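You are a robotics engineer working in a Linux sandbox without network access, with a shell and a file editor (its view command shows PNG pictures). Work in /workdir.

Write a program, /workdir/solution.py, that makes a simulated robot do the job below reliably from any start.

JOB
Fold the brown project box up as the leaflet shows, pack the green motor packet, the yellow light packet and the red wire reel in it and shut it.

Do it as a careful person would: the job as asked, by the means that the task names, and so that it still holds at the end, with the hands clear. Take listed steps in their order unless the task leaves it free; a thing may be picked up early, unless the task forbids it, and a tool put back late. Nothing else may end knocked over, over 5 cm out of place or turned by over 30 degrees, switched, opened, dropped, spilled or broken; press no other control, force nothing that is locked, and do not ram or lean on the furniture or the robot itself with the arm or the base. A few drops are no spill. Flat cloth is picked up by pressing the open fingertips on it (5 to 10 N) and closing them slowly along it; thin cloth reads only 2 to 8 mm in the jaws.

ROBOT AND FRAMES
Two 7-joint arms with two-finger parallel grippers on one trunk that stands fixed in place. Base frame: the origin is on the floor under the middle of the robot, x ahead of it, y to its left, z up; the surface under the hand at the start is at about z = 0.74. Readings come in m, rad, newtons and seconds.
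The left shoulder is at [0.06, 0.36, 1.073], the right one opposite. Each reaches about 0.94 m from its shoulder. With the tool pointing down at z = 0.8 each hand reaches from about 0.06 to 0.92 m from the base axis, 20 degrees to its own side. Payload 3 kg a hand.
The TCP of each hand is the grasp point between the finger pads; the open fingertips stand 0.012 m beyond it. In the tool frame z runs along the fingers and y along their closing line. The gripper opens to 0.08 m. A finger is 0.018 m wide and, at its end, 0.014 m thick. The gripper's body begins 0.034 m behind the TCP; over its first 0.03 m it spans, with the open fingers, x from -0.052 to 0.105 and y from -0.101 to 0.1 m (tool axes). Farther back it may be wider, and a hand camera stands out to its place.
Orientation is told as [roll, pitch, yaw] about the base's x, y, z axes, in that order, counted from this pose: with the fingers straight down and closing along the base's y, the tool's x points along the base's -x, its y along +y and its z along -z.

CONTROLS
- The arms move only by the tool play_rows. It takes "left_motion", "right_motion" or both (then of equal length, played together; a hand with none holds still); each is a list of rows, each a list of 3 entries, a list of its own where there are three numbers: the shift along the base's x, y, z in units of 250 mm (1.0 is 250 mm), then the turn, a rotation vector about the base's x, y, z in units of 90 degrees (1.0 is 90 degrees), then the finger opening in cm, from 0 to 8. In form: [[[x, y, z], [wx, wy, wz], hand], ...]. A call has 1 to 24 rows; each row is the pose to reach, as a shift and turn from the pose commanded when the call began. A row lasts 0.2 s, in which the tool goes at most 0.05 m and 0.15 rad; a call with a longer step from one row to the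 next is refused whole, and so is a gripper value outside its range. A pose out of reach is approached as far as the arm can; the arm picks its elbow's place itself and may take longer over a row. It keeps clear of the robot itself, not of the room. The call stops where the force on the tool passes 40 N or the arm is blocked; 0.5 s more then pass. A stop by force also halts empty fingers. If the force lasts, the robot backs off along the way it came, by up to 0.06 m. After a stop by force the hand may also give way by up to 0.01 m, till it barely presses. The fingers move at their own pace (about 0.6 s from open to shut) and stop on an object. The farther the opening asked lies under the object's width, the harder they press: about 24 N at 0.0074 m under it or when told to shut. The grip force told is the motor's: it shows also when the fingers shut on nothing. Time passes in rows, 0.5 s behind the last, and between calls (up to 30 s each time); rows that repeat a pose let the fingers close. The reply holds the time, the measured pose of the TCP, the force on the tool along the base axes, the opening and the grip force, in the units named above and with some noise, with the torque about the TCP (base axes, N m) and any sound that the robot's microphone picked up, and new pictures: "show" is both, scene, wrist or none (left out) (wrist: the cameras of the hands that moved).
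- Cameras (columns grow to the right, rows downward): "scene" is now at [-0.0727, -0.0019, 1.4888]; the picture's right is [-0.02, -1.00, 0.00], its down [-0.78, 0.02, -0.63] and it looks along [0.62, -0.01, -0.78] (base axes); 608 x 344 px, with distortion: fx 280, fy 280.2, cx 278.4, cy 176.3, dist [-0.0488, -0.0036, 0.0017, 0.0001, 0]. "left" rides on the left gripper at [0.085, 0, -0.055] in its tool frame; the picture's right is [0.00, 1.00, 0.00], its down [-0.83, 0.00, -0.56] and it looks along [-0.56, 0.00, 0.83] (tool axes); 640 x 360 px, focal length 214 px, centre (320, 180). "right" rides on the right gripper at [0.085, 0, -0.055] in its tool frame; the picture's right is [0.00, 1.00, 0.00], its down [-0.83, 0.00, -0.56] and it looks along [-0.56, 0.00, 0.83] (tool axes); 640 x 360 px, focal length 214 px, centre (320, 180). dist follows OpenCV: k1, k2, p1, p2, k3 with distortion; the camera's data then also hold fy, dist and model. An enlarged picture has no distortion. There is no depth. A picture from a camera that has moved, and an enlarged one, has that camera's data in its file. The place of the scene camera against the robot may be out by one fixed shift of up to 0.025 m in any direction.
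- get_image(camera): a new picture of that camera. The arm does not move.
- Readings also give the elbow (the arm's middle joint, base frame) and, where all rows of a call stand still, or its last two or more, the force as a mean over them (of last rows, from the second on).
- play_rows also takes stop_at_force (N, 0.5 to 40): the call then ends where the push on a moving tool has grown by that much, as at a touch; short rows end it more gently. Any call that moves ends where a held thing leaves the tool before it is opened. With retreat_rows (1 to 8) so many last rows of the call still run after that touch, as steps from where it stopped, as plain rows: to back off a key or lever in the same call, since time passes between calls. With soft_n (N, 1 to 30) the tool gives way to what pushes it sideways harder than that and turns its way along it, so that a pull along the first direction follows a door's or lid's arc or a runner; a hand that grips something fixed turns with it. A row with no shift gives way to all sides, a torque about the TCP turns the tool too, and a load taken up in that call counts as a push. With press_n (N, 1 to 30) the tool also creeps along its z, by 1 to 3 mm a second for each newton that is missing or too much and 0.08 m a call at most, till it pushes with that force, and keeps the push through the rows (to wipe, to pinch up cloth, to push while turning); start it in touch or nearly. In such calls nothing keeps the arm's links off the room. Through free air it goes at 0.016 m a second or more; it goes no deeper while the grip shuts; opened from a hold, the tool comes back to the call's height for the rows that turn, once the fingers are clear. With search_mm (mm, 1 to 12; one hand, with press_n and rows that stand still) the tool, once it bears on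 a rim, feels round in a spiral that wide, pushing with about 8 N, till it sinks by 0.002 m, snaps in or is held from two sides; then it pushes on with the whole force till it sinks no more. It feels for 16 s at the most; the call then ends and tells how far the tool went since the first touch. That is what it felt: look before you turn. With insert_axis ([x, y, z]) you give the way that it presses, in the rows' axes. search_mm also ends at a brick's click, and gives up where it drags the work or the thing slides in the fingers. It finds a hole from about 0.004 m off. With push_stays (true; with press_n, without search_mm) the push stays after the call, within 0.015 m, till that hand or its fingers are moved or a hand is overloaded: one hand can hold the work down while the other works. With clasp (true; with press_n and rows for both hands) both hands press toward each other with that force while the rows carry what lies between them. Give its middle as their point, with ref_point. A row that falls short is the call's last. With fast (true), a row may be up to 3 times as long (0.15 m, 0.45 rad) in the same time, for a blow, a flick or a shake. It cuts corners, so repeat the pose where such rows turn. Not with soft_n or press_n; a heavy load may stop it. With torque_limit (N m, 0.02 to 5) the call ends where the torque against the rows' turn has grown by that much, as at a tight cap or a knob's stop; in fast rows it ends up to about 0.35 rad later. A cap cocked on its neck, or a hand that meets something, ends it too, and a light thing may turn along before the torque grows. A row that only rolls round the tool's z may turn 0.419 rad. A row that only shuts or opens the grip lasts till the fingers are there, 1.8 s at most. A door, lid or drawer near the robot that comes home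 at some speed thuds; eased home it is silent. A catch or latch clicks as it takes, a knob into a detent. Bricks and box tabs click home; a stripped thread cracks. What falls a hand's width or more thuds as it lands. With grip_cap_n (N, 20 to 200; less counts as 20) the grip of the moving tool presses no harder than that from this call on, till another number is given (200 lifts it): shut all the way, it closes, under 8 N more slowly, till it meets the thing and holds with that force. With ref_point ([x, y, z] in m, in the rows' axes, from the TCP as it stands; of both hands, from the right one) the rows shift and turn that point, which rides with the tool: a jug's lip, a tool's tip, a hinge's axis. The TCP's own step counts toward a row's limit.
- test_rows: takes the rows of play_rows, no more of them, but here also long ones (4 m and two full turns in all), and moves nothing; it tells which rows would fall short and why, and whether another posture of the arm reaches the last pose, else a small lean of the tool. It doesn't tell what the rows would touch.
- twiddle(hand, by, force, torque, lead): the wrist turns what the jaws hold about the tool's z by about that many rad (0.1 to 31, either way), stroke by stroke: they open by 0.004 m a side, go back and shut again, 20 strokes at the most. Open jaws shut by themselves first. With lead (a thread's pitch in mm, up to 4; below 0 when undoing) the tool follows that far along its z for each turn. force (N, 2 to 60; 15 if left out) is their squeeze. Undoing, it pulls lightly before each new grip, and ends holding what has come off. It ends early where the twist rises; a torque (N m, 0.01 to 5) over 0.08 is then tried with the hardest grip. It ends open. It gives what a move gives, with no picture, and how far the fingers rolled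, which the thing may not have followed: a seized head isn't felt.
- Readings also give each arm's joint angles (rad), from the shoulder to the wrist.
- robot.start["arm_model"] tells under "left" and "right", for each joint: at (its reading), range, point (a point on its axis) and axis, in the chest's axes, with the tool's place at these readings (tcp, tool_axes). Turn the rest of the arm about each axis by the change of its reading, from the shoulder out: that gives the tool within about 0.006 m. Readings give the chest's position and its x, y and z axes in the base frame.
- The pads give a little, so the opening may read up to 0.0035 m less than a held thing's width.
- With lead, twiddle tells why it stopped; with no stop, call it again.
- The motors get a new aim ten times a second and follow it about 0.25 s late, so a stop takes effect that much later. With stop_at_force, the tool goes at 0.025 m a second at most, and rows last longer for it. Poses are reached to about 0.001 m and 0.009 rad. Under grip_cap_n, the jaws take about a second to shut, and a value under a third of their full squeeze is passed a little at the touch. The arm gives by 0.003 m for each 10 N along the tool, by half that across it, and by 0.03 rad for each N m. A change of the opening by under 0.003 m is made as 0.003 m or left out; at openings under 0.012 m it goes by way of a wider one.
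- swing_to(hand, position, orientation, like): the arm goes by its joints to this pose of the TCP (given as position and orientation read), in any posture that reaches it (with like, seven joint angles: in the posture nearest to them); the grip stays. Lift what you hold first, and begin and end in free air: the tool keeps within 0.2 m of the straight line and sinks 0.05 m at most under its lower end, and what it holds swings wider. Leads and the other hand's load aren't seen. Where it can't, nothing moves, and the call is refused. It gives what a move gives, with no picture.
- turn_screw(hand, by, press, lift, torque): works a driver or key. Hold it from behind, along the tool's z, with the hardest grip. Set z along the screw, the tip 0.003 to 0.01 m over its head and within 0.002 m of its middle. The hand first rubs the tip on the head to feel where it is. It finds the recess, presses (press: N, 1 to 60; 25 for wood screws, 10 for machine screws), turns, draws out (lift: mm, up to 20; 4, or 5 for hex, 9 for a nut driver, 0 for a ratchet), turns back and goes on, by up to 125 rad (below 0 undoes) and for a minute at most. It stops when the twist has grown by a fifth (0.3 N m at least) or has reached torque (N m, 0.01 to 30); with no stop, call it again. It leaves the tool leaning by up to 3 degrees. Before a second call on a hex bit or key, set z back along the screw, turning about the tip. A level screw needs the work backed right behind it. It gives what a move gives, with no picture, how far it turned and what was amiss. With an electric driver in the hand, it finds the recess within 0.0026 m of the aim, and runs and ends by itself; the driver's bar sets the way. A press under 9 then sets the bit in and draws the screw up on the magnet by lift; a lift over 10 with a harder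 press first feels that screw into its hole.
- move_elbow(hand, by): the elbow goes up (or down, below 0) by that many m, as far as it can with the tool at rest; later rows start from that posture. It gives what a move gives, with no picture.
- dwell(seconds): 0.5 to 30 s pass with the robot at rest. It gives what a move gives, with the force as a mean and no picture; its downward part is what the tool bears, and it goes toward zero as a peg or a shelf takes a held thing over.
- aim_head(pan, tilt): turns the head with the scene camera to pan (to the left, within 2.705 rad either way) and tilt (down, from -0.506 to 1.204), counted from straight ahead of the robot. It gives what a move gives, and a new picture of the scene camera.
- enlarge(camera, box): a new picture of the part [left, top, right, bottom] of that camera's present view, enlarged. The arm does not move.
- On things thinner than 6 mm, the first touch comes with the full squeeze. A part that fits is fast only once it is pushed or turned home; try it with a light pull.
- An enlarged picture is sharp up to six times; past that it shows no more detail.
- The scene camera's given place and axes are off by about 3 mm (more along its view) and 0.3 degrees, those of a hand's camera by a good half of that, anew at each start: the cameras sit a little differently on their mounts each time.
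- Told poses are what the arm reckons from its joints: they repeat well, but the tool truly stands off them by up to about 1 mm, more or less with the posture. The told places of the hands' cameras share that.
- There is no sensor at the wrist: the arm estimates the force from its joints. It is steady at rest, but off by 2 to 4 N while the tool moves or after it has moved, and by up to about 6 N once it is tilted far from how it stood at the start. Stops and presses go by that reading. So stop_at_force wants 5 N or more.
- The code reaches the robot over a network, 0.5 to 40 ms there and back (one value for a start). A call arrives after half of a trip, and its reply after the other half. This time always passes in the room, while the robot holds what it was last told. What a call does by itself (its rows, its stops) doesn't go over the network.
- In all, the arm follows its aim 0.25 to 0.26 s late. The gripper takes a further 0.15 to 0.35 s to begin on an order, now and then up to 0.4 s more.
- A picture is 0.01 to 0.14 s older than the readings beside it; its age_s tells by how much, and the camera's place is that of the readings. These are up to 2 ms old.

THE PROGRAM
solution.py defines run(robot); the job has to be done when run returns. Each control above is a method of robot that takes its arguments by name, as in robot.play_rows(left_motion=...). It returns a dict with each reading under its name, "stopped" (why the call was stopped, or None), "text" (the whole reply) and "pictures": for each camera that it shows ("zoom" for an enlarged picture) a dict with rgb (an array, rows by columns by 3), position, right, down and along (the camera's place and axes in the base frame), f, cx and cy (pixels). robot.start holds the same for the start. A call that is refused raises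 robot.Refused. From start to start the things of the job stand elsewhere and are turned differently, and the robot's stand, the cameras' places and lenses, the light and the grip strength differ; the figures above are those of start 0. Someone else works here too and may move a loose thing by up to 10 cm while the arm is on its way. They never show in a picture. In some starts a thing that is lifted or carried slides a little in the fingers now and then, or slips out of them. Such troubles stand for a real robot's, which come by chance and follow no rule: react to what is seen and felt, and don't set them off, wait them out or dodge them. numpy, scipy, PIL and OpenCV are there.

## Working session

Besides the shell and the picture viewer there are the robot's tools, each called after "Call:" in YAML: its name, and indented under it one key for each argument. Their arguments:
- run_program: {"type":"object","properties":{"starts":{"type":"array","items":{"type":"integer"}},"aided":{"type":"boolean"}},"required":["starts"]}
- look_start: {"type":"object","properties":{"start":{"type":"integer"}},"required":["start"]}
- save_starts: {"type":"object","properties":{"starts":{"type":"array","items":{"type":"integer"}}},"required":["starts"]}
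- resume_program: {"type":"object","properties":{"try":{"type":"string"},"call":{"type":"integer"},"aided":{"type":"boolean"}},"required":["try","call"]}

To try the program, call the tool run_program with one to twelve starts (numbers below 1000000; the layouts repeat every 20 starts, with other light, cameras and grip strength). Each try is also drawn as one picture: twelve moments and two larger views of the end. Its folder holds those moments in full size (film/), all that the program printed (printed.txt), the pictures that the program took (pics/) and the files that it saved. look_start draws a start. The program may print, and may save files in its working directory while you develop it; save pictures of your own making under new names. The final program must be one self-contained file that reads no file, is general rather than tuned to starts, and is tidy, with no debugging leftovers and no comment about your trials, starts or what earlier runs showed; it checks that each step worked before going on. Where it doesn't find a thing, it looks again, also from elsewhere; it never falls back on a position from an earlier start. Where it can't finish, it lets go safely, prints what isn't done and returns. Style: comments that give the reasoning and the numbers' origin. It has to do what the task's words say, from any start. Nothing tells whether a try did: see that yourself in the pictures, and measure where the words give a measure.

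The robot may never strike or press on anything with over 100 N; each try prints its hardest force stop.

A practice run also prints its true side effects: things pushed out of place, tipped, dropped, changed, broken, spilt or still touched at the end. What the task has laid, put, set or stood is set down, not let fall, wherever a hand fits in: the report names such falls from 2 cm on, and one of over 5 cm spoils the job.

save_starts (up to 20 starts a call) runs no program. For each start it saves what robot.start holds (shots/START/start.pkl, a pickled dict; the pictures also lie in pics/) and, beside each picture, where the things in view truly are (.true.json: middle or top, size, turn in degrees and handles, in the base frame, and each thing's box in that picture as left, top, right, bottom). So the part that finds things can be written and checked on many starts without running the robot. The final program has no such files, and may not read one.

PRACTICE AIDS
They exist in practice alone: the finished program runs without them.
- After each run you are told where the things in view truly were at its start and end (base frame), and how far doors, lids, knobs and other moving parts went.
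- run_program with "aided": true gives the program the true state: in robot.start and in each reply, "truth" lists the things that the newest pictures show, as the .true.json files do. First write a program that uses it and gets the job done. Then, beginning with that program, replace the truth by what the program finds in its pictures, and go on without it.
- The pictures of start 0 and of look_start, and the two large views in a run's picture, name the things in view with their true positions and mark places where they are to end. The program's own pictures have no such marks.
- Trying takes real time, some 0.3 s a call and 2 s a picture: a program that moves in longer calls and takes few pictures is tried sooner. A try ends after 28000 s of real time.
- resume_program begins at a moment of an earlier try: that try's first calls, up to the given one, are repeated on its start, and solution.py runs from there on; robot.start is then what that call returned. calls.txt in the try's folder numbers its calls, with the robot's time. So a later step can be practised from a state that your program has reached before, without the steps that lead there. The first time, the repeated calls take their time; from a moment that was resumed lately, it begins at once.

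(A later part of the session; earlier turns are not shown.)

```bash
cd /workdir; cat src/c_model.py src/d_find.py
```

```text
# ---------------------------------------------------------------- the blank

def whole(*half):
    """An outline from its right half."""
    return np.array([*half, *[(-x, y) for x, y in half[::-1]]], float)


def panels():
    """name: (parent, a point of the crease, the crease's direction, convex outline) of the flat
    blank, measured in rectified close-ups. The card is 3 thick and bends about its middle."""
    found = {'floor': (None, (0, 0), (1, 0), whole((89, -56.6), (89, 56.6))),
             'front wall': ('floor', (0, -56.6), (-1, 0), whole((90.3, -99.6), (90.3, -56.6))),
             'wall top': ('front wall', (0, -99.6), (-1, 0), whole((86.5, -106.5), (86.5, -99.6))),
             'inner wall': ('wall top', (0, -106.5), (-1, 0), whole((83.7, -145.5), (86.5, -106.5))),
             'back wall': ('floor', (0, 56.6), (1, 0), whole((89, 56.6), (89, 99.6))),
             'lid': ('back wall', (0, 99.6), (1, 0), whole((84.7, 99.6), (84.7, 202.7))),
             'flap': ('lid', (0, 202.7), (1, 0), whole((79, 202.7), (67, 237.3)))}
    for s, end in ((-1, 'near '), (1, 'far ')):
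        for name, parent, point, axis, outline in (
                ('side', 'floor', (89, 0), (0, -s), ((89, -53), (131.5, -53), (131.5, 53), (89, 53))),
                ('front ear', end + 'side', (0, -53), (-1, 0),
                 ((93, -53), (93, -107.6), (121, -107.6), (130, -87), (130, -53))),
                ('back ear', end + 'side', (0, 53), (1, 0),
                 ((93, 53), (130, 53), (130, 86), (120.5, 103.5), (93, 103.5))),
                ('tab', 'inner wall', (0, -145.5), (-1, 0), ((32, -145.5), (34, -148.7), (66, -148.7), (68, -145.5))),
                ('wing', 'lid', (84.7, 0), (0, -s),
                 ((84.7, 105), (98, 111.5), (110, 128), (120, 146.5), (120, 183), (84.7, 196)))):
            found[end + name] = (parent, (s * point[0], point[1]), axis, np.array(outline, float) * [s, 1])
    return found


PANELS = panels()


def folded(angles):
    """name: (R, t) that takes a panel from the flat blank to its place at these crease angles."""
    placed = {None: (np.eye(3), np.zeros(3))}
    for name, (parent, point, axis, _) in PANELS.items():
        R, t = placed[parent]
        turn = matrix(np.radians(angles.get(name, 0.0)) * np.array([*axis, 0.0]))
        point = np.array([*point, 1.5])
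        placed[name] = (R @ turn, R @ (point - turn @ point) + t)
    return placed


def slab(outline, height):
    return np.array([[x, y, z] for z in (0.0, height) for x, y in outline])


def silhouette(view, solids):
    cover = np.zeros(view.light.shape, np.uint8)
    for corners in solids:
        uv = np.clip(view.project(corners), -5000, 5000)
        cv2.fillConvexPoly(cover, cv2.convexHull(np.round(16 * uv).astype(np.int32)), 1, shift=4)
    return cover


def rim(view, solids):
    """Points along the joint silhouette of convex solids, given by their corners.

    Each is (solid, corner, next corner, share of the way between them) and comes with its
    outward normal in the picture."""
    points, normals, pixels = [], [], []
    for k, corners in enumerate(solids):
        uv = np.clip(view.project(corners), -5000, 5000)
        hull = cv2.convexHull(uv.astype(np.float32), returnPoints=False).ravel()
        for i, j in zip(hull, np.roll(hull, -1)):
            along = uv[j] - uv[i]
            count = int(np.linalg.norm(along) / 5)
            for share in (np.arange(count) + 0.5) / max(count, 1):
                points.append((k, i, j, share))
                normals.append(np.array([along[1], -along[0]]) / np.linalg.norm(along))
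                pixels.append(uv[i] + share * along)
    points, normals, pixels = np.reshape(points, (-1, 4)), np.reshape(normals, (-1, 2)), np.reshape(pixels, (-1, 2))
    cover = silhouette(view, solids).astype(np.float32)
    free = np.all([view.sample(cover, pixels + d * normals) < 0.1 for d in (2.5, 5, 8)], 0)
    return points[free], normals[free]


def on_rim(points, solids):
    first = np.cumsum([0] + [len(s) for s in solids])[points[:, 0].astype(int)]
    corners, share = np.vstack(solids), points[:, 3:]
    return corners[first + points[:, 1].astype(int)] * (1 - share) + corners[first + points[:, 2].astype(int)] * share


def edge_offsets(image, uv, normals, reach, contrast):
    """How far along each normal `image` falls most steeply; nan where it falls by less than
    `contrast`, as where a hand is in the way."""
    steps = np.arange(-reach - 3, reach + 3.01, 0.5)
    across = normals[:, ::-1] * [1, -1]
    profile = np.mean([View.sample(image, (uv + t * across)[:, None] + steps[:, None] * normals[:, None])
                       for t in (-2, 0, 2)], 0)
    seen = ~np.isnan(profile).any(1)
    profile = np.nan_to_num(profile)
    slope = -ndimage.gaussian_filter1d(profile, 2, axis=1, order=1, mode='nearest')
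    rows, at = np.arange(len(uv)), slope[:, 6:-6].argmax(1) + 6
    before, peak, after = (slope[rows, at + d] for d in (-1, 0, 1))
    fine = np.clip((after - before) / (2 * np.maximum(2 * peak - before - after, 1e-9)), -1, 1)
    seen &= (profile[rows, at - 6] - profile[rows, at + 6] > contrast) & (peak >= np.maximum(before, after))
    return np.where(seen, steps[at] + 0.5 * fine, np.nan)


def align(views, shape, start, spread, reaches, contrast=0.17):
    """Moves a model onto the edges in pictures (robust Gauss-Newton).

    views: (view, image that is high on the thing, its camera's fix as a function of the unknowns).
    shape: the model's solids as a function of the unknowns, which are held to `start` by `spread`.
    reaches: how far edges are sought in each round, in mm.
    Returns the unknowns and, for each view, the share of the rim that has an edge within 1.5 mm."""
    start, spread = np.array(start, float), np.array(spread, float)
    x = start.copy()
    for reach in reaches:
        nudged = [x + 0.01 * d for d in np.diag(spread)]
        solids, others = shape(x), [shape(y) for y in nudged]
        rows, misses = [], []
        for view, image, fix in views:
            view.fix = fix(x)
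            points, normals = rim(view, solids)
            if not len(points):
                return x, np.zeros(len(views))
            places = on_rim(points, solids)
            uv, scale = view.project(places), view.scale(places.mean(0))
            misses.append(edge_offsets(image, uv, normals, max(2.5, round(reach * scale)), contrast) / scale)
            rows.append(np.transpose([((view.project(on_rim(points, s), fix(y)) - uv) * normals).sum(1)
                                      for s, y in zip(others, nudged)]) / (0.01 * scale))
        # Neighbouring points share their errors: a picture is worth some 60 measurements to 1 mm.
        worth = np.concatenate([~np.isnan(miss) * min(1, 60 / len(miss)) for miss in misses])
        J, miss, step = np.vstack(rows), np.nan_to_num(np.concatenate(misses)), np.zeros(len(x))
        for soft in (reach, reach / 2, reach / 4, reach / 4):
            weight = worth / (1 + ((miss - J @ step) / max(soft, 0.8)) ** 2) ** 2
            step = np.linalg.solve(J.T @ (weight[:, None] * J) + np.eye(len(x)),
                                   J.T @ (weight * miss) - (x - start) / spread)
        x = x + step * spread
    return x, np.array([np.mean(abs(miss - J @ step) < 1.5) for miss, J in zip(misses, rows)])


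def box_solids(frame, angles):
    placed = folded(angles)
    return [frame.place(slab(panel[3], 3.0) @ placed[name][0].T + placed[name][1]) for name, panel in PANELS.items()]


# ---------------------------------------------------------------- finding things

# Hues are log(red / green) and log(green / blue). The card's is given against the table's.
CARD_HUE = np.array([0.15, 0.18])
MIDDLE = 44.0       # Y of the flat blank's middle


def card_and_table(hue):
    """Where hues, counted from the table's, are those of card and of bare table. Card that lies
    in the shade of card is up to twice as brown; the robot is grey, so less brown than the table."""
    brown = hue @ CARD_HUE / (CARD_HUE @ CARD_HUE)
    off = abs(hue @ [CARD_HUE[1], -CARD_HUE[0]]) / np.linalg.norm(CARD_HUE)
    return (brown > 0.5) & (brown < 2.4) & (off < 0.1), (abs(brown) < 0.27) & (off < 0.05), brown < -0.35


class BoxView:
    """A picture of the box, to be held against the model."""

    def __init__(self, view, table_hue):
        self.view = view
        self.card, self.bare, robot = card_and_table(view.hue - table_hue)
        self.patches = ndimage.label(self.card)[0]
        self.brown = np.where(ndimage.binary_opening(robot), np.nan, view.brown)
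        self.cut = self.brown - view.light / 2      # cut edges are both browner and darker than faces
        self.plain = np.minimum(self.brown, (table_hue + CARD_HUE).sum())       # without the dark seams

    def misfit(self, frame, angles, slack=0):
        """The area (mm2) where card shows in place of table or table in place of card, leaving out
        what lies within `slack` pixels of the model's outline. Brown that hangs together with
        nothing in that outline, as the leaflet's drawings, is not the box's."""
        cover = silhouette(self.view, box_solids(frame, angles))
        kernel = np.ones((2 * slack + 1,) * 2, np.uint8)
        ours = np.bincount(self.patches[self.card & (cover > 0)], minlength=self.patches.max() + 1) > 0
        wrong = self.bare & (cv2.erode(cover, kernel) > 0) | ours[self.patches] & (cv2.dilate(cover, kernel) == 0)
        return wrong.sum() / self.view.scale(frame.c) ** 2

    def cut_edges(self, frame, angles, name):
        """The length (mm) over which that panel's edges lie on lines that look like cut edges."""
        total, scale = 0.0, self.view.scale(frame.c)
        uv = self.view.project(box_solids(frame, angles)[list(PANELS).index(name)].reshape(2, -1, 3).mean(0))
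        for a, b in zip(uv, np.roll(uv, -1, 0)):
            length = np.linalg.norm(b - a)
            pieces = int(length / scale / 8)      # the flutes make a dash every 8 mm or so
            if pieces:
                line = np.linspace(a, b, 8 * pieces).reshape(pieces, 8, 2)
                normal = (b - a)[::-1] * [1, -1] / length
                left, on, right = (View.sample(self.cut, line + 3.2 * scale * d * normal).mean(1) for d in (-1, 0, 1))
                total += 8 * np.nansum(np.clip((on - np.maximum(left, right)) / 0.2, 0, 1))
        return total

    def crease(self, frame, angles, name):
        """The angles with that crease's fitted anew. The lid's direction shows much better than the
        back wall's, so it is kept while that is tried."""
        def turned(angle):
            lid = angles.get('lid', 0) + (angles.get(name, 0) - angle) * (name == 'back wall')
            return {**angles, 'lid': lid, name: angle}

        def fit(angle):
            # Where a panel shows only by its edge, the angle that was expected wins a near tie.
            score = -self.misfit(frame, turned(angle)) / 10 - 0.15 * abs(angle - angles.get(name, 0))
            # Once the lid is down, the seams round it would pass for its edges.
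            return score + (self.cut_edges(frame, turned(angle), name) if angles.get('lid', 0) < 70 else 0)
        rough = max(np.arange(-14 if name.endswith(' ear') else 0, 126, 2.0), key=fit)
        return turned(max(rough + np.arange(-1.5, 2, 0.5), key=fit))

    def place(self, frame, angles, loose, reaches):
        """The box's frame, with the `loose` creases left some play, and the share of its outline that fits."""
        def shape(x):
            return box_solids(Frame(*x[:3]), {**angles, **dict(zip(loose, x[3:]))})
        x, share = align([(self.view, self.plain if reaches[0] > 5 else self.brown, lambda x: self.view.fix)], shape,
                         [*frame.c[:2], frame.yaw, *map(angles.get, loose)],
                         [reaches[0], reaches[0], reaches[0] / 2] + [3] * len(loose), reaches)
        return Frame(*x[:3]), share[0]


class TopView:
    """The table as seen from straight above, with rows along x and columns along y."""
    STEP = 4.0

    def __init__(self, view):
        x, y = np.meshgrid(np.arange(120, 1100, self.STEP), np.arange(-700, 700, self.STEP), indexing='ij')
        self.xy, self.eye = np.dstack([x, y]), view.place
        uv = view.project(np.dstack([x, y, np.full_like(x, TABLE)]))
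        hue = np.nan_to_num(view.sample(view.hue, uv), nan=9.0)
        light = np.nan_to_num(view.sample(ndimage.gaussian_filter(view.light, 1), uv))
        # Most of what lies in front of the robot is bare table, so the commonest hue is its hue.
        ahead = (abs(x - 570) < 200) & (abs(y) < 380)
        self.table_hue = np.median(hue[ahead], 0)
        for _ in range(6):
            like = np.linalg.norm(hue - self.table_hue, axis=2) < 0.07
            self.table_hue = hue[like & ahead].mean(0)
        self.card = card_and_table(hue - self.table_hue)[0]
        # The floor has the table's hue but little more than half its brightness.
        self.bare = card_and_table(ndimage.gaussian_filter(hue - self.table_hue, (1, 1, 0)))[1] & (
            light > np.median(light[like & ahead]) - 0.3)

    def cell(self, point):
        cell = np.round((np.asarray(point)[..., :2] - self.xy[0, 0]) / self.STEP).astype(int)
        return np.clip(cell, 0, np.array(self.card.shape) - 1)

    def cover(self, frame, angles):
        """The cells that the box hides from the camera."""
        mask = np.zeros(self.card.shape, np.uint8)
        for corners in box_solids(frame, angles):
            shadow = self.eye + (corners - self.eye) * (TABLE - self.eye[2]) / (corners[:, 2:] - self.eye[2])
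            cv2.fillConvexPoly(mask, cv2.convexHull(self.cell(shadow)[:, ::-1].astype(np.int32)), 1)
        return mask > 0

    def box(self, angles, near):
        """The box's rough place, by matching the shape that it would show at `near`, and the share
        of that shape that matches."""
        best, half = (0.0, None), 62
        row, column = self.cell(near)
        card = np.pad(self.card, half).astype(np.float32)
        for yaw in range(0, 360, 5):
            shift = about('z', yaw)[:2, 1] * MIDDLE
            mask = np.pad(self.cover(Frame(*(self.xy[row, column] - shift), yaw), angles), half)
            mask = mask[row:row + 2 * half + 1, column:column + 2 * half + 1]
            pattern = 2.0 * mask - ndimage.binary_dilation(mask, iterations=5)
            score = cv2.matchTemplate(card, pattern.astype(np.float32), cv2.TM_CCORR) / mask.sum()
            if score.max() > best[0]:
                best = (score.max(), Frame(*(self.xy[np.unravel_index(score.argmax(), score.shape)] - shift), yaw))
        return best[::-1]

    def room(self, frame, spots):
        """The x of the table's front edge and, for each cell, how far it is from the other edges
        and from all but the job's things (below zero: how far within them)."""
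        ours = self.cover(frame, {})
        for spot in spots:
            ours |= np.linalg.norm(self.xy - spot[:2], axis=2) < 45
        table = ndimage.binary_opening(self.bare, iterations=2)
        # The things' shadows count as table too.
        parts, _ = ndimage.label(table | ndimage.binary_dilation(ours, iterations=4))
        free = parts == parts[tuple(self.cell(frame.c))]
        edge = ((free & table).sum(1) > 200 / self.STEP).argmax()
        free[:edge + 4] = True
        free = ndimage.binary_closing(np.pad(free, 2, 'edge'), iterations=2)[2:-2, 2:-2]
        # The table's front face and its rounded edge show as the first 20 mm.
        return self.xy[edge, 0, 0] + 20, self.STEP * (ndimage.distance_transform_edt(free) - ndimage.distance_transform_edt(~free))


# A thing's pixels are those whose hue, weighed by `tint`, passes `least`: about halfway between its
# own and those of card and table. The slots keep 4 mm between things, fingers and walls.
Item = namedtuple('Item', 'name size tint least slot')
ITEMS = (Item('green motor packet', (58, 38, 20), (-1.0, 0.0), 0.15, (37, -13)),
         Item('yellow light packet', (55, 36, 18), (-0.3, 1.0), 0.5, (-37, -13)),
         Item('red wire reel', (42, 42, 20), (1.0, -0.6), 0.27, (0, 32)))
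Found = namedtuple('Found', 'frame size')       # the frame's X runs along the thing's length


def item_solid(frame, size, floor):
    if size[0] == size[1]:
        # Only the reel's label and wire are red; its white flanges stand 3 mm beyond them.
        outline = (size[0] / 2 - 3) * unit(np.arange(0, 360, 30)).T
    else:
        outline = whole((size[0] / 2, -size[1] / 2), (size[0] / 2, size[1] / 2))
    return frame.place(slab(outline, size[2]) + [0, 0, floor])


def overlap(a, b):
    """Shared area over joint area of two convex outlines."""
    a, b = (cv2.convexHull(np.float32(points)) for points in (a, b))
    shared = cv2.intersectConvexConvex(a, b)[0]
    return shared / max(cv2.contourArea(a) + cv2.contourArea(b) - shared, 1.0)


def find_item(view, item, near, within, floor=0.0):
    """The thing of that colour and shape that lies within this distance of `near`, or None."""
    tints = {other: view.hue @ np.float32(other.tint) - other.least for other in ITEMS}
    tint = tints[item]
    # Near black, hues are mere grain; and blue would pass for green.
    mask = (tint > 0) & (tint == np.max(list(tints.values()), 0)) & (view.light > 2.6) & (view.hue[..., 1] > -0.12)
    gap = max(1, round(3 * view.scale(near)))           # bridges the lettering
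    parts, _ = ndimage.label(ndimage.binary_dilation(ndimage.binary_opening(mask), iterations=gap))
    length, width, height = item.size
    lying = [item.size] if length == width else [item.size, (length, height, width)]
    best = (0.6, None)
    for k, window in enumerate(ndimage.find_objects(parts), 1):
        pixels = np.argwhere(mask[window] & (parts[window] == k))[:, ::-1] + [window[1].start, window[0].start]
        if len(pixels) < 15 or pixels.min() < 2 or (pixels + 2 >= mask.shape[::-1]).any():
            continue
        hull = cv2.convexHull(np.float32(pixels))[:, 0]
        middle = (hull.min(0) + hull.max(0)) / 2
        for size in lying:
            place = view.on_plane(middle, TABLE + floor + size[2] / 2)
            if np.linalg.norm((place - near)[:2]) > within:
                continue
            for yaw in range(0, 180, 10):
                frame = Frame(*place[:2], yaw)
                # A packet is taken to stand on its side only where that fits clearly better.
                score = overlap(hull, view.project(item_solid(frame, size, floor))) - 0.08 * (size != item.size)
                if score > best[0]:
                    best = (score, Found(frame, size))
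    if best[1] is None:
        return None
    frame, size = best[1]
    x, _ = align([(view, tint, lambda x: view.fix)], lambda x: [item_solid(Frame(*x), size, floor)],
                 [*frame.c[:2], frame.yaw], (3, 3, 8), (4, 3, 2), 0.2)
    return Found(Frame(*x), size)
```

```bash
cd /workdir; cat src/e_arms.py src/f_bench.py
```

```text
# ---------------------------------------------------------------- the arms

TIP = 12.0          # the fingertips stand this far beyond the TCP
HALF = 8.7          # half a finger's width
BACK = 13.7         # from a finger's pad to its back
SIDE = {'left': 1, 'right': -1}
OTHER = {'left': 'right', 'right': 'left'}
ACROSS = {'left': -90, 'right': 90}     # closing along X, the camera away from the other hand
SHOULDER = np.array([60, 360])          # the left one's x and y
# From the arm model: a hand's joints at its own side of the table, with the elbow 160 mm out.
ELBOW_OUT = np.radians([-89, 30, 87, 149, -50, 41, -51])


def heading(hand, R):
    """A tool's turn about the vertical, within that wrist's range, and its lean."""
    axis = np.cross([0, 0, -1], R[:, 2])
    lean = matrix(axis * np.arctan2(np.linalg.norm(axis), -R[2, 2]) / max(np.linalg.norm(axis), 1e-9))
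    x = -(lean.T @ R)[:, 0]
    return wrap(np.degrees(np.arctan2(x[1], x[0])), -80 * SIDE[hand]), lean


def tcp(q):
    return q.p - TIP * q.R[:, 2]


class Arms:
    """Plays lists of poses. `aim` is what each hand was last told: where it presses on
    something, it lags behind that by 1 mm for each 2 to 3 N."""

    def __init__(self, robot):
        self.robot, self.readings = robot, dict(robot.start)
        self.aim = {hand: self.pose(hand) for hand in SIDE}
        self.clicks = 0

    def call(self, control, **arguments):
        try:
            reply = getattr(self.robot, control)(**arguments)
        except self.robot.Refused as refusal:
            raise Upset(f'{control} was refused: {refusal}')
        self.readings.update(reply)
        self.clicks += sum(line.count('click') for line in reply['text'].split('\n') if line.startswith('heard'))
        return reply

    def wait(self, seconds):
        self.call('dwell', seconds=seconds)

    def pose(self, hand):
        R = Rotation.from_euler('xyz', self.readings[hand + '_orientation']).as_matrix() @ DOWN
        return Pose(1000 * np.array(self.readings[hand + '_position']) + TIP * R[:, 2], R,
                    1000 * self.readings[hand + '_opening'])

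    def lag(self, hand):
        return self.pose(hand).p - self.aim[hand].p

    def sync(self, hand):
        self.aim[hand] = self.pose(hand)._replace(o=self.aim[hand].o)

    def rows(self, ways):
        """The hands' ways, cut into equally many rows of at most 40 mm and 0.13 rad."""
        rows = {hand: [self.aim[hand]] for hand in ways}
        for k in range(max(map(len, ways.values()))):
            legs = {hand: (rows[hand][-1], way[min(k, len(way) - 1)]) for hand, way in ways.items()}
            count = 1 + int(max(max(np.linalg.norm(b.p - a.p) / 40.01, np.linalg.norm(rotvec(b.R @ a.R.T)) / 0.13)
                                for a, b in legs.values()))
            for hand, (a, b) in legs.items():
                rows[hand] += [Pose(a.p + t * (b.p - a.p), matrix(t * rotvec(b.R @ a.R.T)) @ a.R, b.o)
                               for t in np.arange(1, count + 1) / count]
        return {hand: poses[1:] for hand, poses in rows.items()}

    def play(self, ways, pinching=False, **options):
        """Takes each hand through its poses; tells whether a touch that was asked for ended that.

        Card that slides between `pinching` fingers is reported as lost, which is no harm."""
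        rows = self.rows(ways)
        while all(rows.values()):
            motions = {hand + '_motion': [[list((tcp(q) - tcp(self.aim[hand])) / 250),
                                           list(rotvec(q.R @ self.aim[hand].R.T) / (np.pi / 2)),
                                           float(np.clip(q.o / 10, 0, 8))] for q in poses[:24]]
                       for hand, poses in rows.items()}
            stop = self.call('play_rows', **motions, **options)['stopped']
            row = re.search(r'row (\d+)', stop or '')
            done = max(int(row[1]), 1) if row else 24
            for hand, poses in rows.items():
                self.aim[hand], rows[hand] = poses[:done][-1], poses[done:]
                if stop:
                    self.sync(hand)
                elif np.linalg.norm(self.lag(hand)) > 14:
                    raise Upset(f'the {hand} hand fell short of its aim')
            for hand in set(SIDE) - set(rows) if stop else ():
                # A stop also takes the push off the hand that holds the box: it is to be renewed.
                rows[hand] = [self.aim[hand]]
                self.sync(hand)
            if stop and 'left the tool' in stop:
                if not pinching:
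                    raise Upset('the hand lost what it held')
                rows = self.rows({hand: poses or [self.aim[hand]] for hand, poses in rows.items()})
            elif stop and 'stop_at_force' in options:
                return True
            elif stop:
                raise Upset(stop)
        return False

    def move(self, hand, poses, **options):
        return self.play({hand: poses}, **options)

    def elbow_out(self, hand):
        """How far the elbow stands out to its own side of the line from the shoulder to the hand."""
        shoulder = SHOULDER * [1, SIDE[hand]]
        (x, y), (u, v) = self.pose(hand).p[:2] - shoulder, 1000 * np.array(self.readings[hand + '_elbow'][:2]) - shoulder
        return SIDE[hand] * (x * v - y * u) / np.hypot(x, y)

    def spread(self, hand):
        """Swings the elbow out. At this reach the upper arm stands upright, so it can get there from
        any posture, and short swings keep the hand within some 20 mm of its place."""
        q = Frame(600, 400 * SIDE[hand], 0).pose(0, 0, 240, ACROSS[hand], 80)
        self.travel(100, **{hand: q})
        for share in (1 / 4, 1 / 3, 1 / 2, 1):
            joints = np.array(self.readings[hand + '_joint angles'])
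            self.call('swing_to', hand=hand, position=list(tcp(q) / 1000),
                      orientation=list(Rotation.from_matrix(q.R @ DOWN).as_euler('xyz')),
                      like=list(joints + share * (ELBOW_OUT - joints)))

    def way(self, hand, goal, high):
        """Up to `high` over the table, across, and down to the goal; the wrist turns within its range."""
        start = self.aim[hand]
        (turn, lean), (end_turn, end_lean) = heading(hand, start.R), heading(hand, goal.R)
        a, b = (np.maximum(q.p, [-np.inf, -np.inf, TABLE + high]) for q in (start, goal))
        return [start._replace(p=a)] + [
            Pose(a + t * (b - a), matrix(t * rotvec(end_lean @ lean.T)) @ lean
                 @ about('z', turn + t * (end_turn - turn)) @ DOWN, goal.o) for t in (1 / 3, 2 / 3, 1)] + [goal]

    def travel(self, high, **goals):
        self.play({hand: self.way(hand, goal, high) for hand, goal in goals.items()})
        # In free air a hand can only lag where a stop has changed its aim.
        for hand in goals:
            if np.linalg.norm(self.lag(hand)) > 3:
                self.move(hand, [self.aim[hand]] * 2)
            if np.linalg.norm(self.lag(hand)) > 3:
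                self.sync(hand)
                self.move(hand, [goals[hand]])


# ---------------------------------------------------------------- keeping track

class Bench:
    """What is known of the box and the things, and the looks and holds that keep it true."""

    def __init__(self, robot):
        self.arms = Arms(robot)
        self.fix = {camera: np.zeros(6) for camera in ('scene', *SIDE)}
        self.scene = self.table_hue = None
        self.box = Frame(550, 0, 0)     # only says where to look first: in front of the robot
        self.angles, self.locked = {}, set()
        self.found = {}
        self.held = None                # (hand, spot on the box, the hand's pose, the box's frame)

    def picture(self, camera):
        return View(self.arms.call('get_image', camera=camera)['pictures'][camera], self.fix[camera])

    def close_up(self, points, margin):
        """An enlarged scene picture that holds these points and `margin` mm around them."""
        uv, size = self.scene.project(points, self.fix['scene']), np.array(self.scene.light.shape[::-1])
        half = size * min(0.5, ((np.ptp(uv, axis=0) / 2 + margin * self.scene.scale(points.mean(0))) / size).max())
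        middle = np.clip((uv.min(0) + uv.max(0)) / 2, half, size - half)
        box = [int(v) for v in np.r_[middle - half, middle + half]]
        return View(self.arms.call('enlarge', camera='scene', box=box)['pictures']['zoom'], self.fix['scene'])

    def stand_back(self, *hands):
        """These hands, or both, go where they hide least of the table, higher than the open lid."""
        self.arms.travel(200, **{hand: Frame(450, 400 * SIDE[hand], 0).pose(0, 0, 230, ACROSS[hand], 80)
                                 for hand in hands or SIDE})

    def step_aside(self, *hands, high=70):
        """These hands go to their own sides of the box, out of the camera's and each other's way."""
        x, y, _ = self.box.point(0, MIDDLE)
        places = {hand: Frame(max(x - 20, 430), y, 0).pose(0, 290 * SIDE[hand], 100, ACROSS[hand], 80) for hand in hands}
        self.arms.travel(high, **places)
        # Once the blank is turned the elbows have to stay out, or the wrists would meet over the box.
        for hand in hands:
            if abs(self.box.yaw) < 20 and not 90 < self.arms.elbow_out(hand) < 260:
                self.arms.spread(hand)
                self.arms.travel(100, **{hand: places[hand]})

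    def find_box(self, before=None):
        """Seeks the box all over the table. A fold that went amiss lies between its aim and `before`."""
        self.stand_back()
        self.scene = self.picture('scene')
        top = TopView(self.scene)
        guesses = [self.angles]
        if before not in (None, self.angles):
            guesses += [{name: t * a + (1 - t) * before.get(name, 0) for name, a in self.angles.items()} for t in (0.5, 0)]
        box, share, angles = max(((*top.box(guess, self.box.point(0, MIDDLE)), guess) for guess in guesses), key=lambda fit: fit[1])
        if share < 0.55:
            raise Upset('the box is not to be seen')
        self.table_hue, self.angles = top.table_hue, angles
        self.box = self.box_view(box, 70).place(box, self.angles, self.loose(), (25, 15, 8, 4))[0]

    def calibrate(self):
        """Fits the three cameras' mounts, and the flat blank's place, to five pictures of the blank.

        The scene camera may be out by 25 mm, the hands' by 2 mm; as each hand looks from two
        directions, its own error doesn't pass for a shift of the blank."""
        def scene_picture():
            return 'scene', self.close_up(np.vstack(box_solids(self.box, {})), 40)
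        middle = Frame(*self.box.point(0, MIDDLE)[:2], 0)
        views = [scene_picture()]
        for x, y, turn in ((0, 110, 90), (-90, 130, 0)):
            self.arms.travel(220, **{hand: middle.pose(x, side * y, 220, -side * turn, 80) for hand, side in SIDE.items()})
            self.arms.wait(0.5)
            views += [(hand, self.picture(hand)) for hand in SIDE]
        # A second scene picture shows whether the blank lay still meanwhile.
        self.stand_back()
        views.append(scene_picture())
        first = {camera: 3 + 6 * k for k, camera in enumerate(self.fix)}
        x, shares = align([(view, view.brown, lambda x, k=first[camera]: x[k:k + 6]) for camera, view in views],
                          lambda x: box_solids(Frame(*x[:3]), {}), [*self.box.c[:2], self.box.yaw] + [0] * 18,
                          [30, 30, 5] + [14] * 3 + [0.004] * 3 + ([1.5] * 3 + [0.002] * 3) * 2, (35, 25, 15, 8, 4, 3, 3))
        if shares.min() < 0.45:
            raise Upset('the pictures of the blank disagree')
        self.box = Frame(*x[:3])
        self.fix = {camera: x[k:k + 6] for camera, k in first.items()}

    def loose(self):
        return [name for name in self.angles if name not in self.locked]

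    def box_view(self, frame, margin=25):
        return BoxView(self.close_up(np.vstack(box_solids(frame, self.angles)), margin), self.table_hue)

    def look(self, *creases):
        """Takes the box's place, and the angles of these creases, from a close-up."""
        self.follow()
        seen, box, angles = self.box_view(self.box, 45 if creases else 25), self.box, dict(self.angles)
        for reaches in ((10, 6) if self.held else (20, 10, 6), (4, 3)):
            for name in creases:
                angles = seen.crease(box, angles, name)
            box, share = seen.place(box, angles, self.loose(), reaches)
        # The hands hide much of a box that is being taken hold of. Else it is lost if 20 cm2 are amiss.
        if (creases or not self.held) and (share < 0.35 or seen.misfit(box, angles, slack=4) > 2000):
            raise Upset('the box is not where it was')
        self.angles = angles
        if share >= 0.35:
            self.box = box
            if self.held:
                self.held = (*self.held[:2], self.arms.pose(self.held[0]), box)

    def follow(self):
        """The hand that holds the box gives way by some mm to the other's push, and the box with it."""
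        if self.held:
            hand, _, then, box = self.held
            now = self.arms.pose(hand)
            turn = np.degrees(rotvec(now.R @ then.R.T)[2])
            self.box = Frame(*(now.p + about('z', turn) @ (box.c - then.p))[:2], box.yaw + turn)

    def hold(self, hand, x, y, lean, o=80, top=3):
        """Pins the box with both fingertips on a level face at height `top`.

        The wrist leans away from the other hand's work. An aim 8.5 mm too deep presses with some 22 N."""
        spot = (x, y, lean)
        if self.held and self.held[:2] == (hand, spot):
            return

        def pose(z):
            return self.box.pose(x, y, top + z, ACROSS[hand], o, ly=lean, ref=(0, HALF * np.sign(lean)))
        self.release()
        self.arms.travel(62, **{hand: pose(14)})
        self.look()
        self.arms.move(hand, [pose(z) for z in (10, 4, 2, 0, -2, -4, -6, -7.5, -8.5, -8.5)])
        if self.arms.lag(hand)[2] < 4:
            raise Upset('the fingers found nothing to hold down')
        self.held = (hand, spot, self.arms.pose(hand), self.box)
        self.look()

    def hold_front(self, lean=-33):
        """The right hand pins the box by the top of the finished front wall, which is 10 mm wide."""
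        self.hold('right', 0, -56, lean, top=46)

    def release(self, back=0):
        """The holding hand eases off, rises and goes `back` to its own side."""
        if self.held:
            self.follow()
            hand, self.held = self.held[0], None
            q = self.arms.aim[hand]
            self.arms.move(hand, [moved(q, z=z) for z in (2, 5, 8, 12)] + [moved(q, y=SIDE[hand] * back, z=20 + back / 8)])

    def let_go(self):
        """Frees both hands after an upset, the holding one last."""
        holder, self.held = self.held and self.held[0], None
        for hand in sorted(SIDE, key=lambda hand: hand == holder):
            for _ in range(3):
                self.arms.sync(hand)
                q = self.arms.aim[hand]._replace(o=min(80, self.arms.pose(hand).o + 12))
                try:
                    self.arms.move(hand, [q] * 2 + [moved(q, z=z) for z in (3, 10, max(10, TABLE + 110 - q.p[2]))])
                    break
                except Upset:
                    continue

    def attempt(self, what, step, *creases, tries=5):
        """Repeats step(number of the try) till it reports that it has worked."""
        upset, before = False, None
        for number in range(tries):
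            try:
                if upset:
                    self.let_go()
                    self.find_box(before)
                    self.look(*creases)
                upset, before = False, dict(self.angles)
                if step(number):
                    return
                print(f'Not yet able to {what}.')
            except Upset as trouble:
                print(f'While trying to {what}: {trouble}.')
                upset = True
        raise GiveUp(what)
```

```bash
cd /workdir; cat src/g_fold.py
```

```text
# ---------------------------------------------------------------- folding

END = {-1: 'near ', 1: 'far '}
CREEP = 11          # s; a crease that is kept bent goes on setting, with a time constant of 4 s
# A finger has to pass over the table and still meet the card's 3 mm edge, and its height is only
# known to 1 mm: so each try takes another.
CLEAR = (0.9, 1.4, 0.4, 1.1, 0.7)


def outer_face(angle, radius):
    """(distance beyond the crease, height) of a point on the outside of a panel at this angle."""
    return radius * unit(angle) + 1.5 * unit(angle - 90) + [0, 1.5]


class Folder(Bench):
    """The leaflet's steps. Each looks at what it has done and tells whether that will do; where
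    a crease only falls a little short, each further try is content with a little less."""

    def press_edge(self, hand, pose, length, number):
        """Slides the finger along the table onto a panel's edge till it lags by 4.4 mm: with these
        10 N the edge rises with it by friction. Returns how much farther out the edge was felt.

        pose(u, z) puts the lower edge of the finger's back u beyond the crease and z over the table."""
        low = CLEAR[number % len(CLEAR)]
        outward, felt = pose(1, 0).p - pose(0, 0).p, 0.0
        self.arms.move(hand, [pose(length + u, low + z) for u, z in (
            (8, 6), (8, 3), (8, 1.5), (7, 0.7), (5, 0.3), (2, 0), (0, 0), (-2, 0), (-4, 0), (-6, 0))])
        for _ in range(3):
            excess = self.arms.lag(hand) @ outward - 4.4
            if abs(excess) < 0.9:
                break
            # A quarter of any push goes into the hand that holds the box.
            before, felt = felt, max(-5, felt + np.clip(excess / 0.75, -5, 5))
            self.arms.move(hand, [pose(length - 6 + u, low) for u in ((before + felt) / 2, felt)])
        return felt

    def fold_side(self, end, number):
        name = END[end] + 'side'
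        self.hold('left', 0, 112, 22)

        def pose(u, z):
            return self.box.pose(end * (89 + u), 28, z, 90, ly=-15, ref=(-end * BACK, -HALF))
        self.arms.travel(62, right=pose(50, 14))
        if self.angles.get(name, 0) < 12:
            # A first lift by the edge leaves a gap under it. The finger keeps its pressure as the arm
            # is stiffer upward than sideways: it cuts the arc by up to 9.5 mm.
            felt = self.press_edge('right', pose, 42, number)
            self.arms.move('right', [pose(42 * cosd(a) - cut + felt, 0.4 + 40 * sind(a)) for a, cut in (
                (3, 6), (7, 6.5), (12, 7.5), (18, 8.5), (25, 9.5), (32, 9.5), (40, 8.5), (46, 7.5))]
                + [pose(44 + felt, 25), pose(48 + max(felt, 0), 12)])
            self.follow()
        # The finger goes into that gap and pushes the side over by its face, 10 mm below the edge.
        # The ears' roots meet the floor at 145 degrees. An aim of 164 presses on with 15 N, which
        # gains the 148 that leave the side upright, and bends the ears back a little. Drawn in for
        # the near side, the arm stands 2 mm lower, which is worth 4 degrees.
        self.arms.move('right', [pose(*row) for row in ((47, 4.5), (44, 2.5), (39, 2.5), (36, 3.5))]
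                       + [pose(42 * cosd(a) - 4, 42 * sind(a) - 8.6) for a in (25, 37, 50, 62)] + [pose(7, 31.4)]
                       + [pose(*outer_face(a, 32)) for a in (95, 110, 125, 138, 148, 154, 160, 162 + 2 * end)])
        self.arms.wait(CREEP)
        self.arms.move('right', [pose(*outer_face(a, 32)) for a in (120, 95)] + [pose(25, 34), pose(35, 60)])
        self.step_aside('right')
        self.angles.update({END[end] + 'front ear': -12, END[end] + 'back ear': -12})
        self.look(name)
        return self.angles[name] > 84 - 2 * number

    def fold_ear(self, end, wall, number):
        """wall: -1 for the front, 1 for the back."""
        name, hand = END[end] + ('front ear' if wall < 0 else 'back ear'), 'right' if wall < 0 else 'left'
        if wall < 0:
            self.hold('left', 0, 112, 22)
        else:
            self.hold_front()

        def push(a, o=20, off=0):
            """The outer finger on the outside of the ear, 40 mm from its crease. Pushed low, the
            ear doesn't take its side along."""
            clear = 1.5 + off + BACK / 2 * abs(cosd(a)) + HALF * abs(sind(a))
            x, y = [91, 53] + 40 * unit(a + 90) + clear * unit(a)
            return self.box.pose(end * (x - BACK / 2 - o / 2), wall * y, 7, ACROSS[hand], o)

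        def inner(x, y, z, o):
            """The inner finger's pad at x."""
            return self.box.pose(end * (x + o / 2), wall * y, z, ACROSS[hand], o)
        if wall < 0 and self.angles[END[end] + 'side'] > 90:
            # A side that leans inward would run the ear's tip into a slot of the floor: it is eased back.
            self.arms.travel(62, **{hand: inner(74, 20, 30, 50)})
            self.arms.move(hand, [inner(x, 20, 30, 50) for x in (80, 84, 87, 90, 90, 90, 80, 74)])
            self.angles[END[end] + 'side'] = 88
        self.arms.travel(62, **{hand: push(0, 50, 30)})
        self.arms.move(hand, [push(0, 50, 12), push(0, 50), push(15, 44), push(30, 36), push(45, 28)]
                       + [push(a) for a in (60, 78, 96, 114, 128, 100)])
        # Then the fingers slide on astride the side and pinch the ear toward it, to 155 degrees.
        self.arms.move(hand, [inner(*row) for row in (
            (30, 75, 12, 20), (35, 102, 20, 40), (58, 104, 24, 56), (58, 85, 24, 56), (58, 65, 24, 56),
            (56, 45, 24, 56), (60, 26, 24, 50), (66, 25, 24, 36), (70, 25, 24, 20), (70, 25, 24, 20))])
        self.arms.wait(6)
        # They leave along the ear's own arc, so as not to drag the side out of true.
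        self.arms.move(hand, [inner(*row) for row in ((60, 28, 24, 30), (50, 45, 24, 41), (48, 70, 24, 46), (48, 70, 60, 46))])
        self.step_aside(hand)
        self.angles[name] = 90
        self.look(name)
        return self.angles[name] > 78 - 4 * number

    def raise_front_wall(self, number):
        """The front wall, its top and the inner wall rise as one flap, 88 mm long."""
        self.hold('left', 0, 30, 17)

        def pose(u, z, roll=0):
            """The hand rolls back as the flap rises, or its body would meet it."""
            return self.box.pose(0, -56.6 - u, z, 0, ly=-roll, ref=(0, BACK))
        self.arms.travel(62, right=pose(96.4, 14))
        if self.angles.get('front wall', 0) < 8:
            felt = self.press_edge('right', pose, 88.4, number)
            self.arms.move('right', [pose((83.4 + felt + min(a, 15) / 8) * cosd(a), 0.4 + 84.4 * sind(a), max(0, a - 15) / 2)
                                     for a in (2, 4, 7, 11, 15, 20, 26, 32, 39)])
            self.arms.wait(4)
            self.arms.move('right', [pose(84, 45, 10), pose(96, 35, 6), pose(96, 8)])
            self.follow()
        # The ears don't stop this wall, and past upright it would wedge the sides apart.
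        self.arms.move('right', [pose(94, 4), pose(92.5, 2.4), pose(85.5, 1.9), pose(82.5, 2.4)] + [
            pose(*radius * unit(a), min(a / 1.5, 12 + a / 4)) for a, radius in (
                (5, 81), (12, 80), (20, 79), (30, 77), (42, 74), (54, 71), (66, 68), (78, 66), (90, 64))])
        self.arms.wait(6)
        self.arms.move('right', [pose(45, 60, 28), pose(80, 55, 20)])
        self.step_aside('right')
        self.angles.update({'wall top': 10, 'inner wall': 0})
        self.look('front wall')
        return self.angles['front wall'] > 35

    def roll_front_wall(self, number):
        """Rolls the inner wall over the ears and presses its two tabs into the floor's slots."""
        self.hold('left', 0, 82, 28)

        def leading(y, z, back=BACK):
            return self.box.pose(0, y, z, 0, 40, ly=-22, ref=(0, 20 + back))

        def curled(wall, curl):
            """On the inner wall, 29 mm out, where the wall top takes 0.56 of the curl."""
            u, z = 43 * unit(wall) + 6.9 * unit(wall + 0.56 * curl) + outer_face(wall + curl, 29)
            return leading(-56.6 - u, z)

        def astride(o, z, roll=0):
            """The outer pad on the front wall."""
            return self.box.pose(0, -58.6, z - o * sind(roll), 0, o, ly=-roll, ref=(0, -o / 2))

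        def above(z, o=0):
            return self.box.pose(0, -53, z, 0, o)
        self.arms.travel(70, right=moved(curled(30, 10), y=-15))
        self.arms.move('right', [curled(*row) for row in (
            (30, 10), (45, 12), (60, 14), (72, 16), (82, 20), (88, 30), (90, 45), (90, 58))])
        # The leading finger's tip takes the inner wall down into the box...
        self.arms.move('right', [leading(y, z, 0) for y, z in ((-27, 59), (-24, 54), (-23, 49), (-23, 44), (-24, 39), (-26, 34))])
        self.angles.update({'front wall': 90, 'wall top': 70, 'inner wall': 60})
        # ...where the other hand has to make room for this one to come upright.
        self.release(back=100)
        # The tabs are longer than the wall is high: the pinch drags the inner wall up as it closes.
        self.arms.move('right', [astride(*row) for row in (
            (40, 29, 16), (40, 23, 9), (37, 17, 3), (36, 10), (32, 7), (26, 7), (26, 7), (21, 9), (21, 9), (16, 11),
            (16, 11), (12, 13), (12, 13), (8, 14), (8, 14), (0, 14), (0, 14), (0, 14))], pinching=True)
        self.arms.move('right', [astride(0, z) for z in (12, 10, 8, 6, 4.5, 3, 2, 1, 0, 0, 0, 3, 5)], pinching=True)
        # The shut fingers then press on the wall top, 8 mm too deep, for 24 N.
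        self.arms.move('right', [above(6, 30)] * 3 + [above(25, 30), above(60, 30)] + [above(60)] * 3, pinching=True)
        self.arms.move('right', [above(z) for z in (54, 51, 49, 47, 45, 43, 41, 39, 38, 38, 38)])
        self.arms.move('right', [above(z) for z in (42, 48, 62)])
        if self.arms.clicks < 2:
            self.step_aside('right')
            self.look('front wall')
            return False
        self.angles.update({'front wall': 90, 'wall top': 88, 'inner wall': 91})
        self.angles.update({end + name: 90 for end in END.values() for name in ('side', 'front ear')})
        self.locked = {name for name in self.angles if 'back' not in name}
        return True

    def raise_back_wall(self, number):
        """The back wall, the lid and its flap rise as one, 180 mm long."""
        self.hold_front()

        def pose(u, z, roll=0):
            return self.box.pose(0, 56.6 + u, z, 0, ly=roll, ref=(0, -BACK))

        def under(wall, lid, press=0):
            """The flap's edge lies 12 mm up the finger's back, which is pressed into it by `press`."""
            slope = wall + lid
            roll = np.clip(0.6 * (slope - 6), 0, 33)
            return pose(*43 * unit(wall) + outer_face(slope, 137.7 + felt - press) - 12 * unit(max(slope, 90 - roll)), roll)
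        wall, lid, felt = self.angles.get('back wall', 0), self.angles.get('lid', 0), 0
        if wall + lid < 6:
            self.arms.travel(62, left=pose(188.7, 14))
            felt = self.press_edge('left', pose, 180.7, number)
            self.arms.move('left', [pose((175.2 + felt) * cosd(a), 0.4 + 176 * sind(a), max(0, a - 12) / 2)
                                    for a in (1, 2, 4, 7, 11, 15, 20, 26, 32)])
            self.arms.wait(4)
            self.arms.move('left', [pose(165, 80, 10), pose(182, 60, 6), pose(192, 30), pose(192, 10)])
            self.follow()
            wall, lid = 0, 6
        else:
            self.arms.travel(190, left=under(wall, lid, -25))
        # The card doesn't slide on the finger, so the finger's path decides which crease bends. Left
        # to itself, the lid's crease would take half as much as the wall's.
        self.arms.move('left', [under(wall, lid, press) for press in (-8, -2, 1, 3)]
                       + [under(wall + t * (85 - wall), lid + 6 + 30 * t, 3 - 3 * t) for t in np.linspace(0, 1, 14)])
        self.arms.wait(6)
        self.arms.move('left', [under(85 - 45 * t, lid + 36 - 30 * t) for t in (0.25, 0.5, 0.75, 1, 1.2)])
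        self.step_aside('left')
        self.angles.update({'back wall': 47, 'lid': 20})
        self.look('lid', 'back wall')
        return self.angles['back wall'] > 36 - 2 * number

    def riding(self, name, angles, point, turn, o, tilt=0):
        """The pose of a hand that lies along the flat lid with its fingertips' middle at `point`, closes
        across it and points at its crease, and is then folded up with that panel."""
        R, t = folded({**self.angles, **angles})[name]
        return Pose(self.box.place(R @ point + t),
                    self.box.R @ R @ about('x', -90) @ about('y', tilt) @ about('z', turn) @ DOWN, o)

    def fold_wing(self, end, number):
        """The wings don't guide themselves into the box, so they have to stay past upright."""
        name = END[end] + 'wing'
        self.hold_front()
        wall, lid, wing = (self.angles.get(crease, 0) for crease in ('back wall', 'lid', name))

        def gripping(a, o, back=0):
            point = [end * (106 + back * sind(22)), 162 + back * cosd(22), 1.5]
            return self.riding(name, {name: a}, point, 90 * end - 90, o, 22 * end)

        def pinch(u, z, drawn=1, back=0):
            """The front pad's corner u beyond the crease and z over the lid's back, the rear pad's behind
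            the lid, which is `drawn` forward. The hand leans out by 33 degrees, so that it clears the flap."""
            across = np.clip(u + 21, 0, 42)
            roll, o = np.degrees(np.arctan2(across / cosd(33), z)), np.hypot(across / cosd(33), z)
            x, y = [84.7 + u - across / 2, 179] + HALF * cosd(roll) * unit(-33) + back * unit(57)
            q, full = (self.riding('lid', {'back wall': wall + 16 * share, 'lid': lid + 9 * share},
                                   [end * x, y, z / 2 - HALF * sind(roll)], end * roll - 180, o, 33 * end) for share in (drawn, 1))
            return q._replace(R=full.R)
        beside = self.box.pose(end * 140, 200, 125, -90, 50)
        self.arms.travel(70, left=beside)
        if end < 0:
            # Here the hand points along the forearm, where the wrist may flip, unless the elbow is low.
            self.arms.call('move_elbow', hand='left', by=1.25 - self.arms.readings['left_elbow'][2])
        if wing < 40:
            # The lid gives way to a push, but not to a twist.
            self.arms.move('left', [gripping(wing, 50, back) for back in (45, 20, 0)] + [gripping(wing, 0)])
            self.arms.move('left', [gripping(a, 0) for a in np.linspace(wing, 102, 15)], pinching=True)
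            self.arms.wait(4)
            self.arms.move('left', [gripping(a, 0) for a in (88, 74, 60)], pinching=True)
            self.arms.move('left', [gripping(60, 26)] * 3 + [gripping(60, 26, back) for back in (15, 45)], pinching=True)
        # A finger is in the way of more, so a pinch has to do the rest. A push on the wing's face would draw
        # the lid off the rear finger: up to upright the pad pushes the wing's edge, 36 mm out.
        self.arms.move('left', [pinch(30, 37, -0.5, back) for back in (45, 20, 0)] + [pinch(30, 37, drawn) for drawn in (0, 0.5, 1)])
        path = [(20, 37), (14, 37), (8, 37), (2, 36), (-4, 31), (-9, 25), (-14, 19), (-18, 15), (-21 - number, 12.2)]
        self.arms.move('left', [pinch(*row) for row in finer(path, 2) + path[-1:] * 3], pinching=True)
        self.arms.wait(CREEP)
        self.arms.move('left', [pinch(*row) for row in (
            (-18, 18), (-12, 27), (-4, 34), (8, 37), (20, 37), (20, 37, 0), (20, 37, -0.5), (20, 37, -0.5, 45))] + [beside], pinching=True)
        self.step_aside('left')
        self.angles[name] = 94
        self.look('lid', 'back wall', name)
        return self.angles[name] > 88 - number

    def fold_flap(self, number):
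        """The flap springs halfway back: against the front wall, that spring will keep the lid shut."""
        self.hold_front()
        wall, flap = self.angles['back wall'], self.angles.get('flap', 0)
        # The lid is drawn back to 40 degrees meanwhile, so that the hand needn't lean so far.
        back = max(wall + self.angles['lid'] - 40, 0)

        def gripping(share, o, rest, out=0):
            """The flap is bent by that share of the way from its angle at `rest` to 94 degrees."""
            return self.riding('flap', {'back wall': wall - share * back, 'flap': rest + share * (94 - rest)},
                               [0, 213 + out, 1.5], 0, o)
        self.arms.travel(190, left=gripping(0, 50, flap, 45))
        self.arms.move('left', [gripping(0, 50, flap, 20), gripping(0, 50, flap), gripping(0, 0, flap)])
        self.arms.move('left', [gripping(share, 0, flap) for share in np.linspace(0, 1, 15)], pinching=True)
        self.arms.wait(CREEP)
        self.arms.move('left', [gripping(share, 0, 55) for share in np.linspace(1, 0, 7)], pinching=True)
        self.arms.move('left', [gripping(0, 30, 55, out) for out in (0, 0, 0, 15, 45)], pinching=True)
        self.step_aside('left', high=190)
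        self.angles['flap'] = 55
        self.look('lid', 'back wall', 'flap')
        return self.angles['flap'] > 40

    def tuck_in(self):
        """The left hand brings the lid down while the right one tucks the flap in."""
        def span(radius, a, roll=37):
            """The leading finger on the lid. The other one, 62 mm behind, is beside the back wall."""
            back = BACK * np.clip((180 - a - roll) / 4, 0, 1)
            return self.box.pose(-22, *on_lid(radius, a), 0, 62, ly=roll, ref=(0, -31 - back))

        def clamp(a, roll=37):
            """As span, with the trailing finger on the back wall, which the lid's spring would push out."""
            return span((0.5 - 62 * cosd(roll) - 1.5 * sind(a)) / cosd(a), a, roll)

        def coming(y, z):
            return self.box.pose(-22, y, z, 0, 62, ly=35, ref=(0, -31 - BACK))

        def tuck(y, z):
            return self.box.pose(36, y, z, 90, 80, ly=-25, ref=(0, HALF))
        self.step_aside('left')
        self.hold_front(-45)
        self.arms.travel(100, left=coming(215, 100))
        self.arms.move('left', [coming(*row) for row in finer([(170, 100), (130, 108), (100, 122), (75, 128)], 3)]
                       + [span(*row) for row in ((82, 100), (76, 110), (70, 118), (68, 122), (66, 126), (64.5, 130),
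                                                 (63, 134), (62.5, 138), (62, 141))] + [clamp(144), clamp(147)])
        self.arms.wait(5)
        self.angles.update({'back wall': 91, 'lid': 55})
        self.release(back=45)
        self.arms.move('right', [tuck(-100, 100)])
        self.look()
        # The fingertips bend the flap in till its edge is past the front wall, and go down with it.
        self.arms.move('right', [tuck(-70, 101), tuck(-59, 101)])
        path = finer([(148, -57, 90), (148, -53, 86), (149, -48, 80), (150, -43, 76), (152, -39.5, 72),
                      (157, -39, 63), (162, -39.5, 56), (166, -41, 55), (169, -44, 55)], 3)
        self.arms.play({'left': [clamp(a + 1) for a, _, _ in path], 'right': [tuck(y, z) for _, y, z in path]})
        self.arms.move('right', [tuck(-52, 56), tuck(-64, 58), tuck(-144, 75)])
        self.arms.move('left', [clamp(172, 35), clamp(174, 32), clamp(175, 30)])
        self.arms.wait(6)
        q = self.arms.aim['left']
        self.arms.move('left', [moved(q, y=y, z=z) for y, z in ((2, 1), (5, 4), (8, 12), (20, 45))])
        self.step_aside(*SIDE)
        self.angles.update({'back wall': 87, 'lid': 87, 'flap': 90})
        self.look('lid')

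    def shut(self, number):
        if self.angles['lid'] < 76:
            self.tuck_in()
        if self.angles['lid'] < 76:
            raise Upset('the lid has sprung open')
        # Nothing stops the lid at the rim, so the fingers press on its edge and the wall top at once.
        q = self.box.pose(0, -47, 0, 90, 80)
        self.arms.travel(75, right=moved(q, z=70))
        self.arms.move('right', [moved(q, z=z) for z in (62, 56, 52, 49, 47, 45, 43, 42)])
        self.arms.wait(CREEP)
        self.arms.move('right', [moved(q, z=z) for z in (44, 47, 52, 70)])
        self.step_aside('right')
        self.look('lid')
        return self.angles['lid'] > 86 - number


def on_lid(radius, a):
    """(Y, Z) on the outside of the lid when the back wall is upright; a is 180 when it is shut."""
    return [56, 43] + outer_face(a, radius)
```

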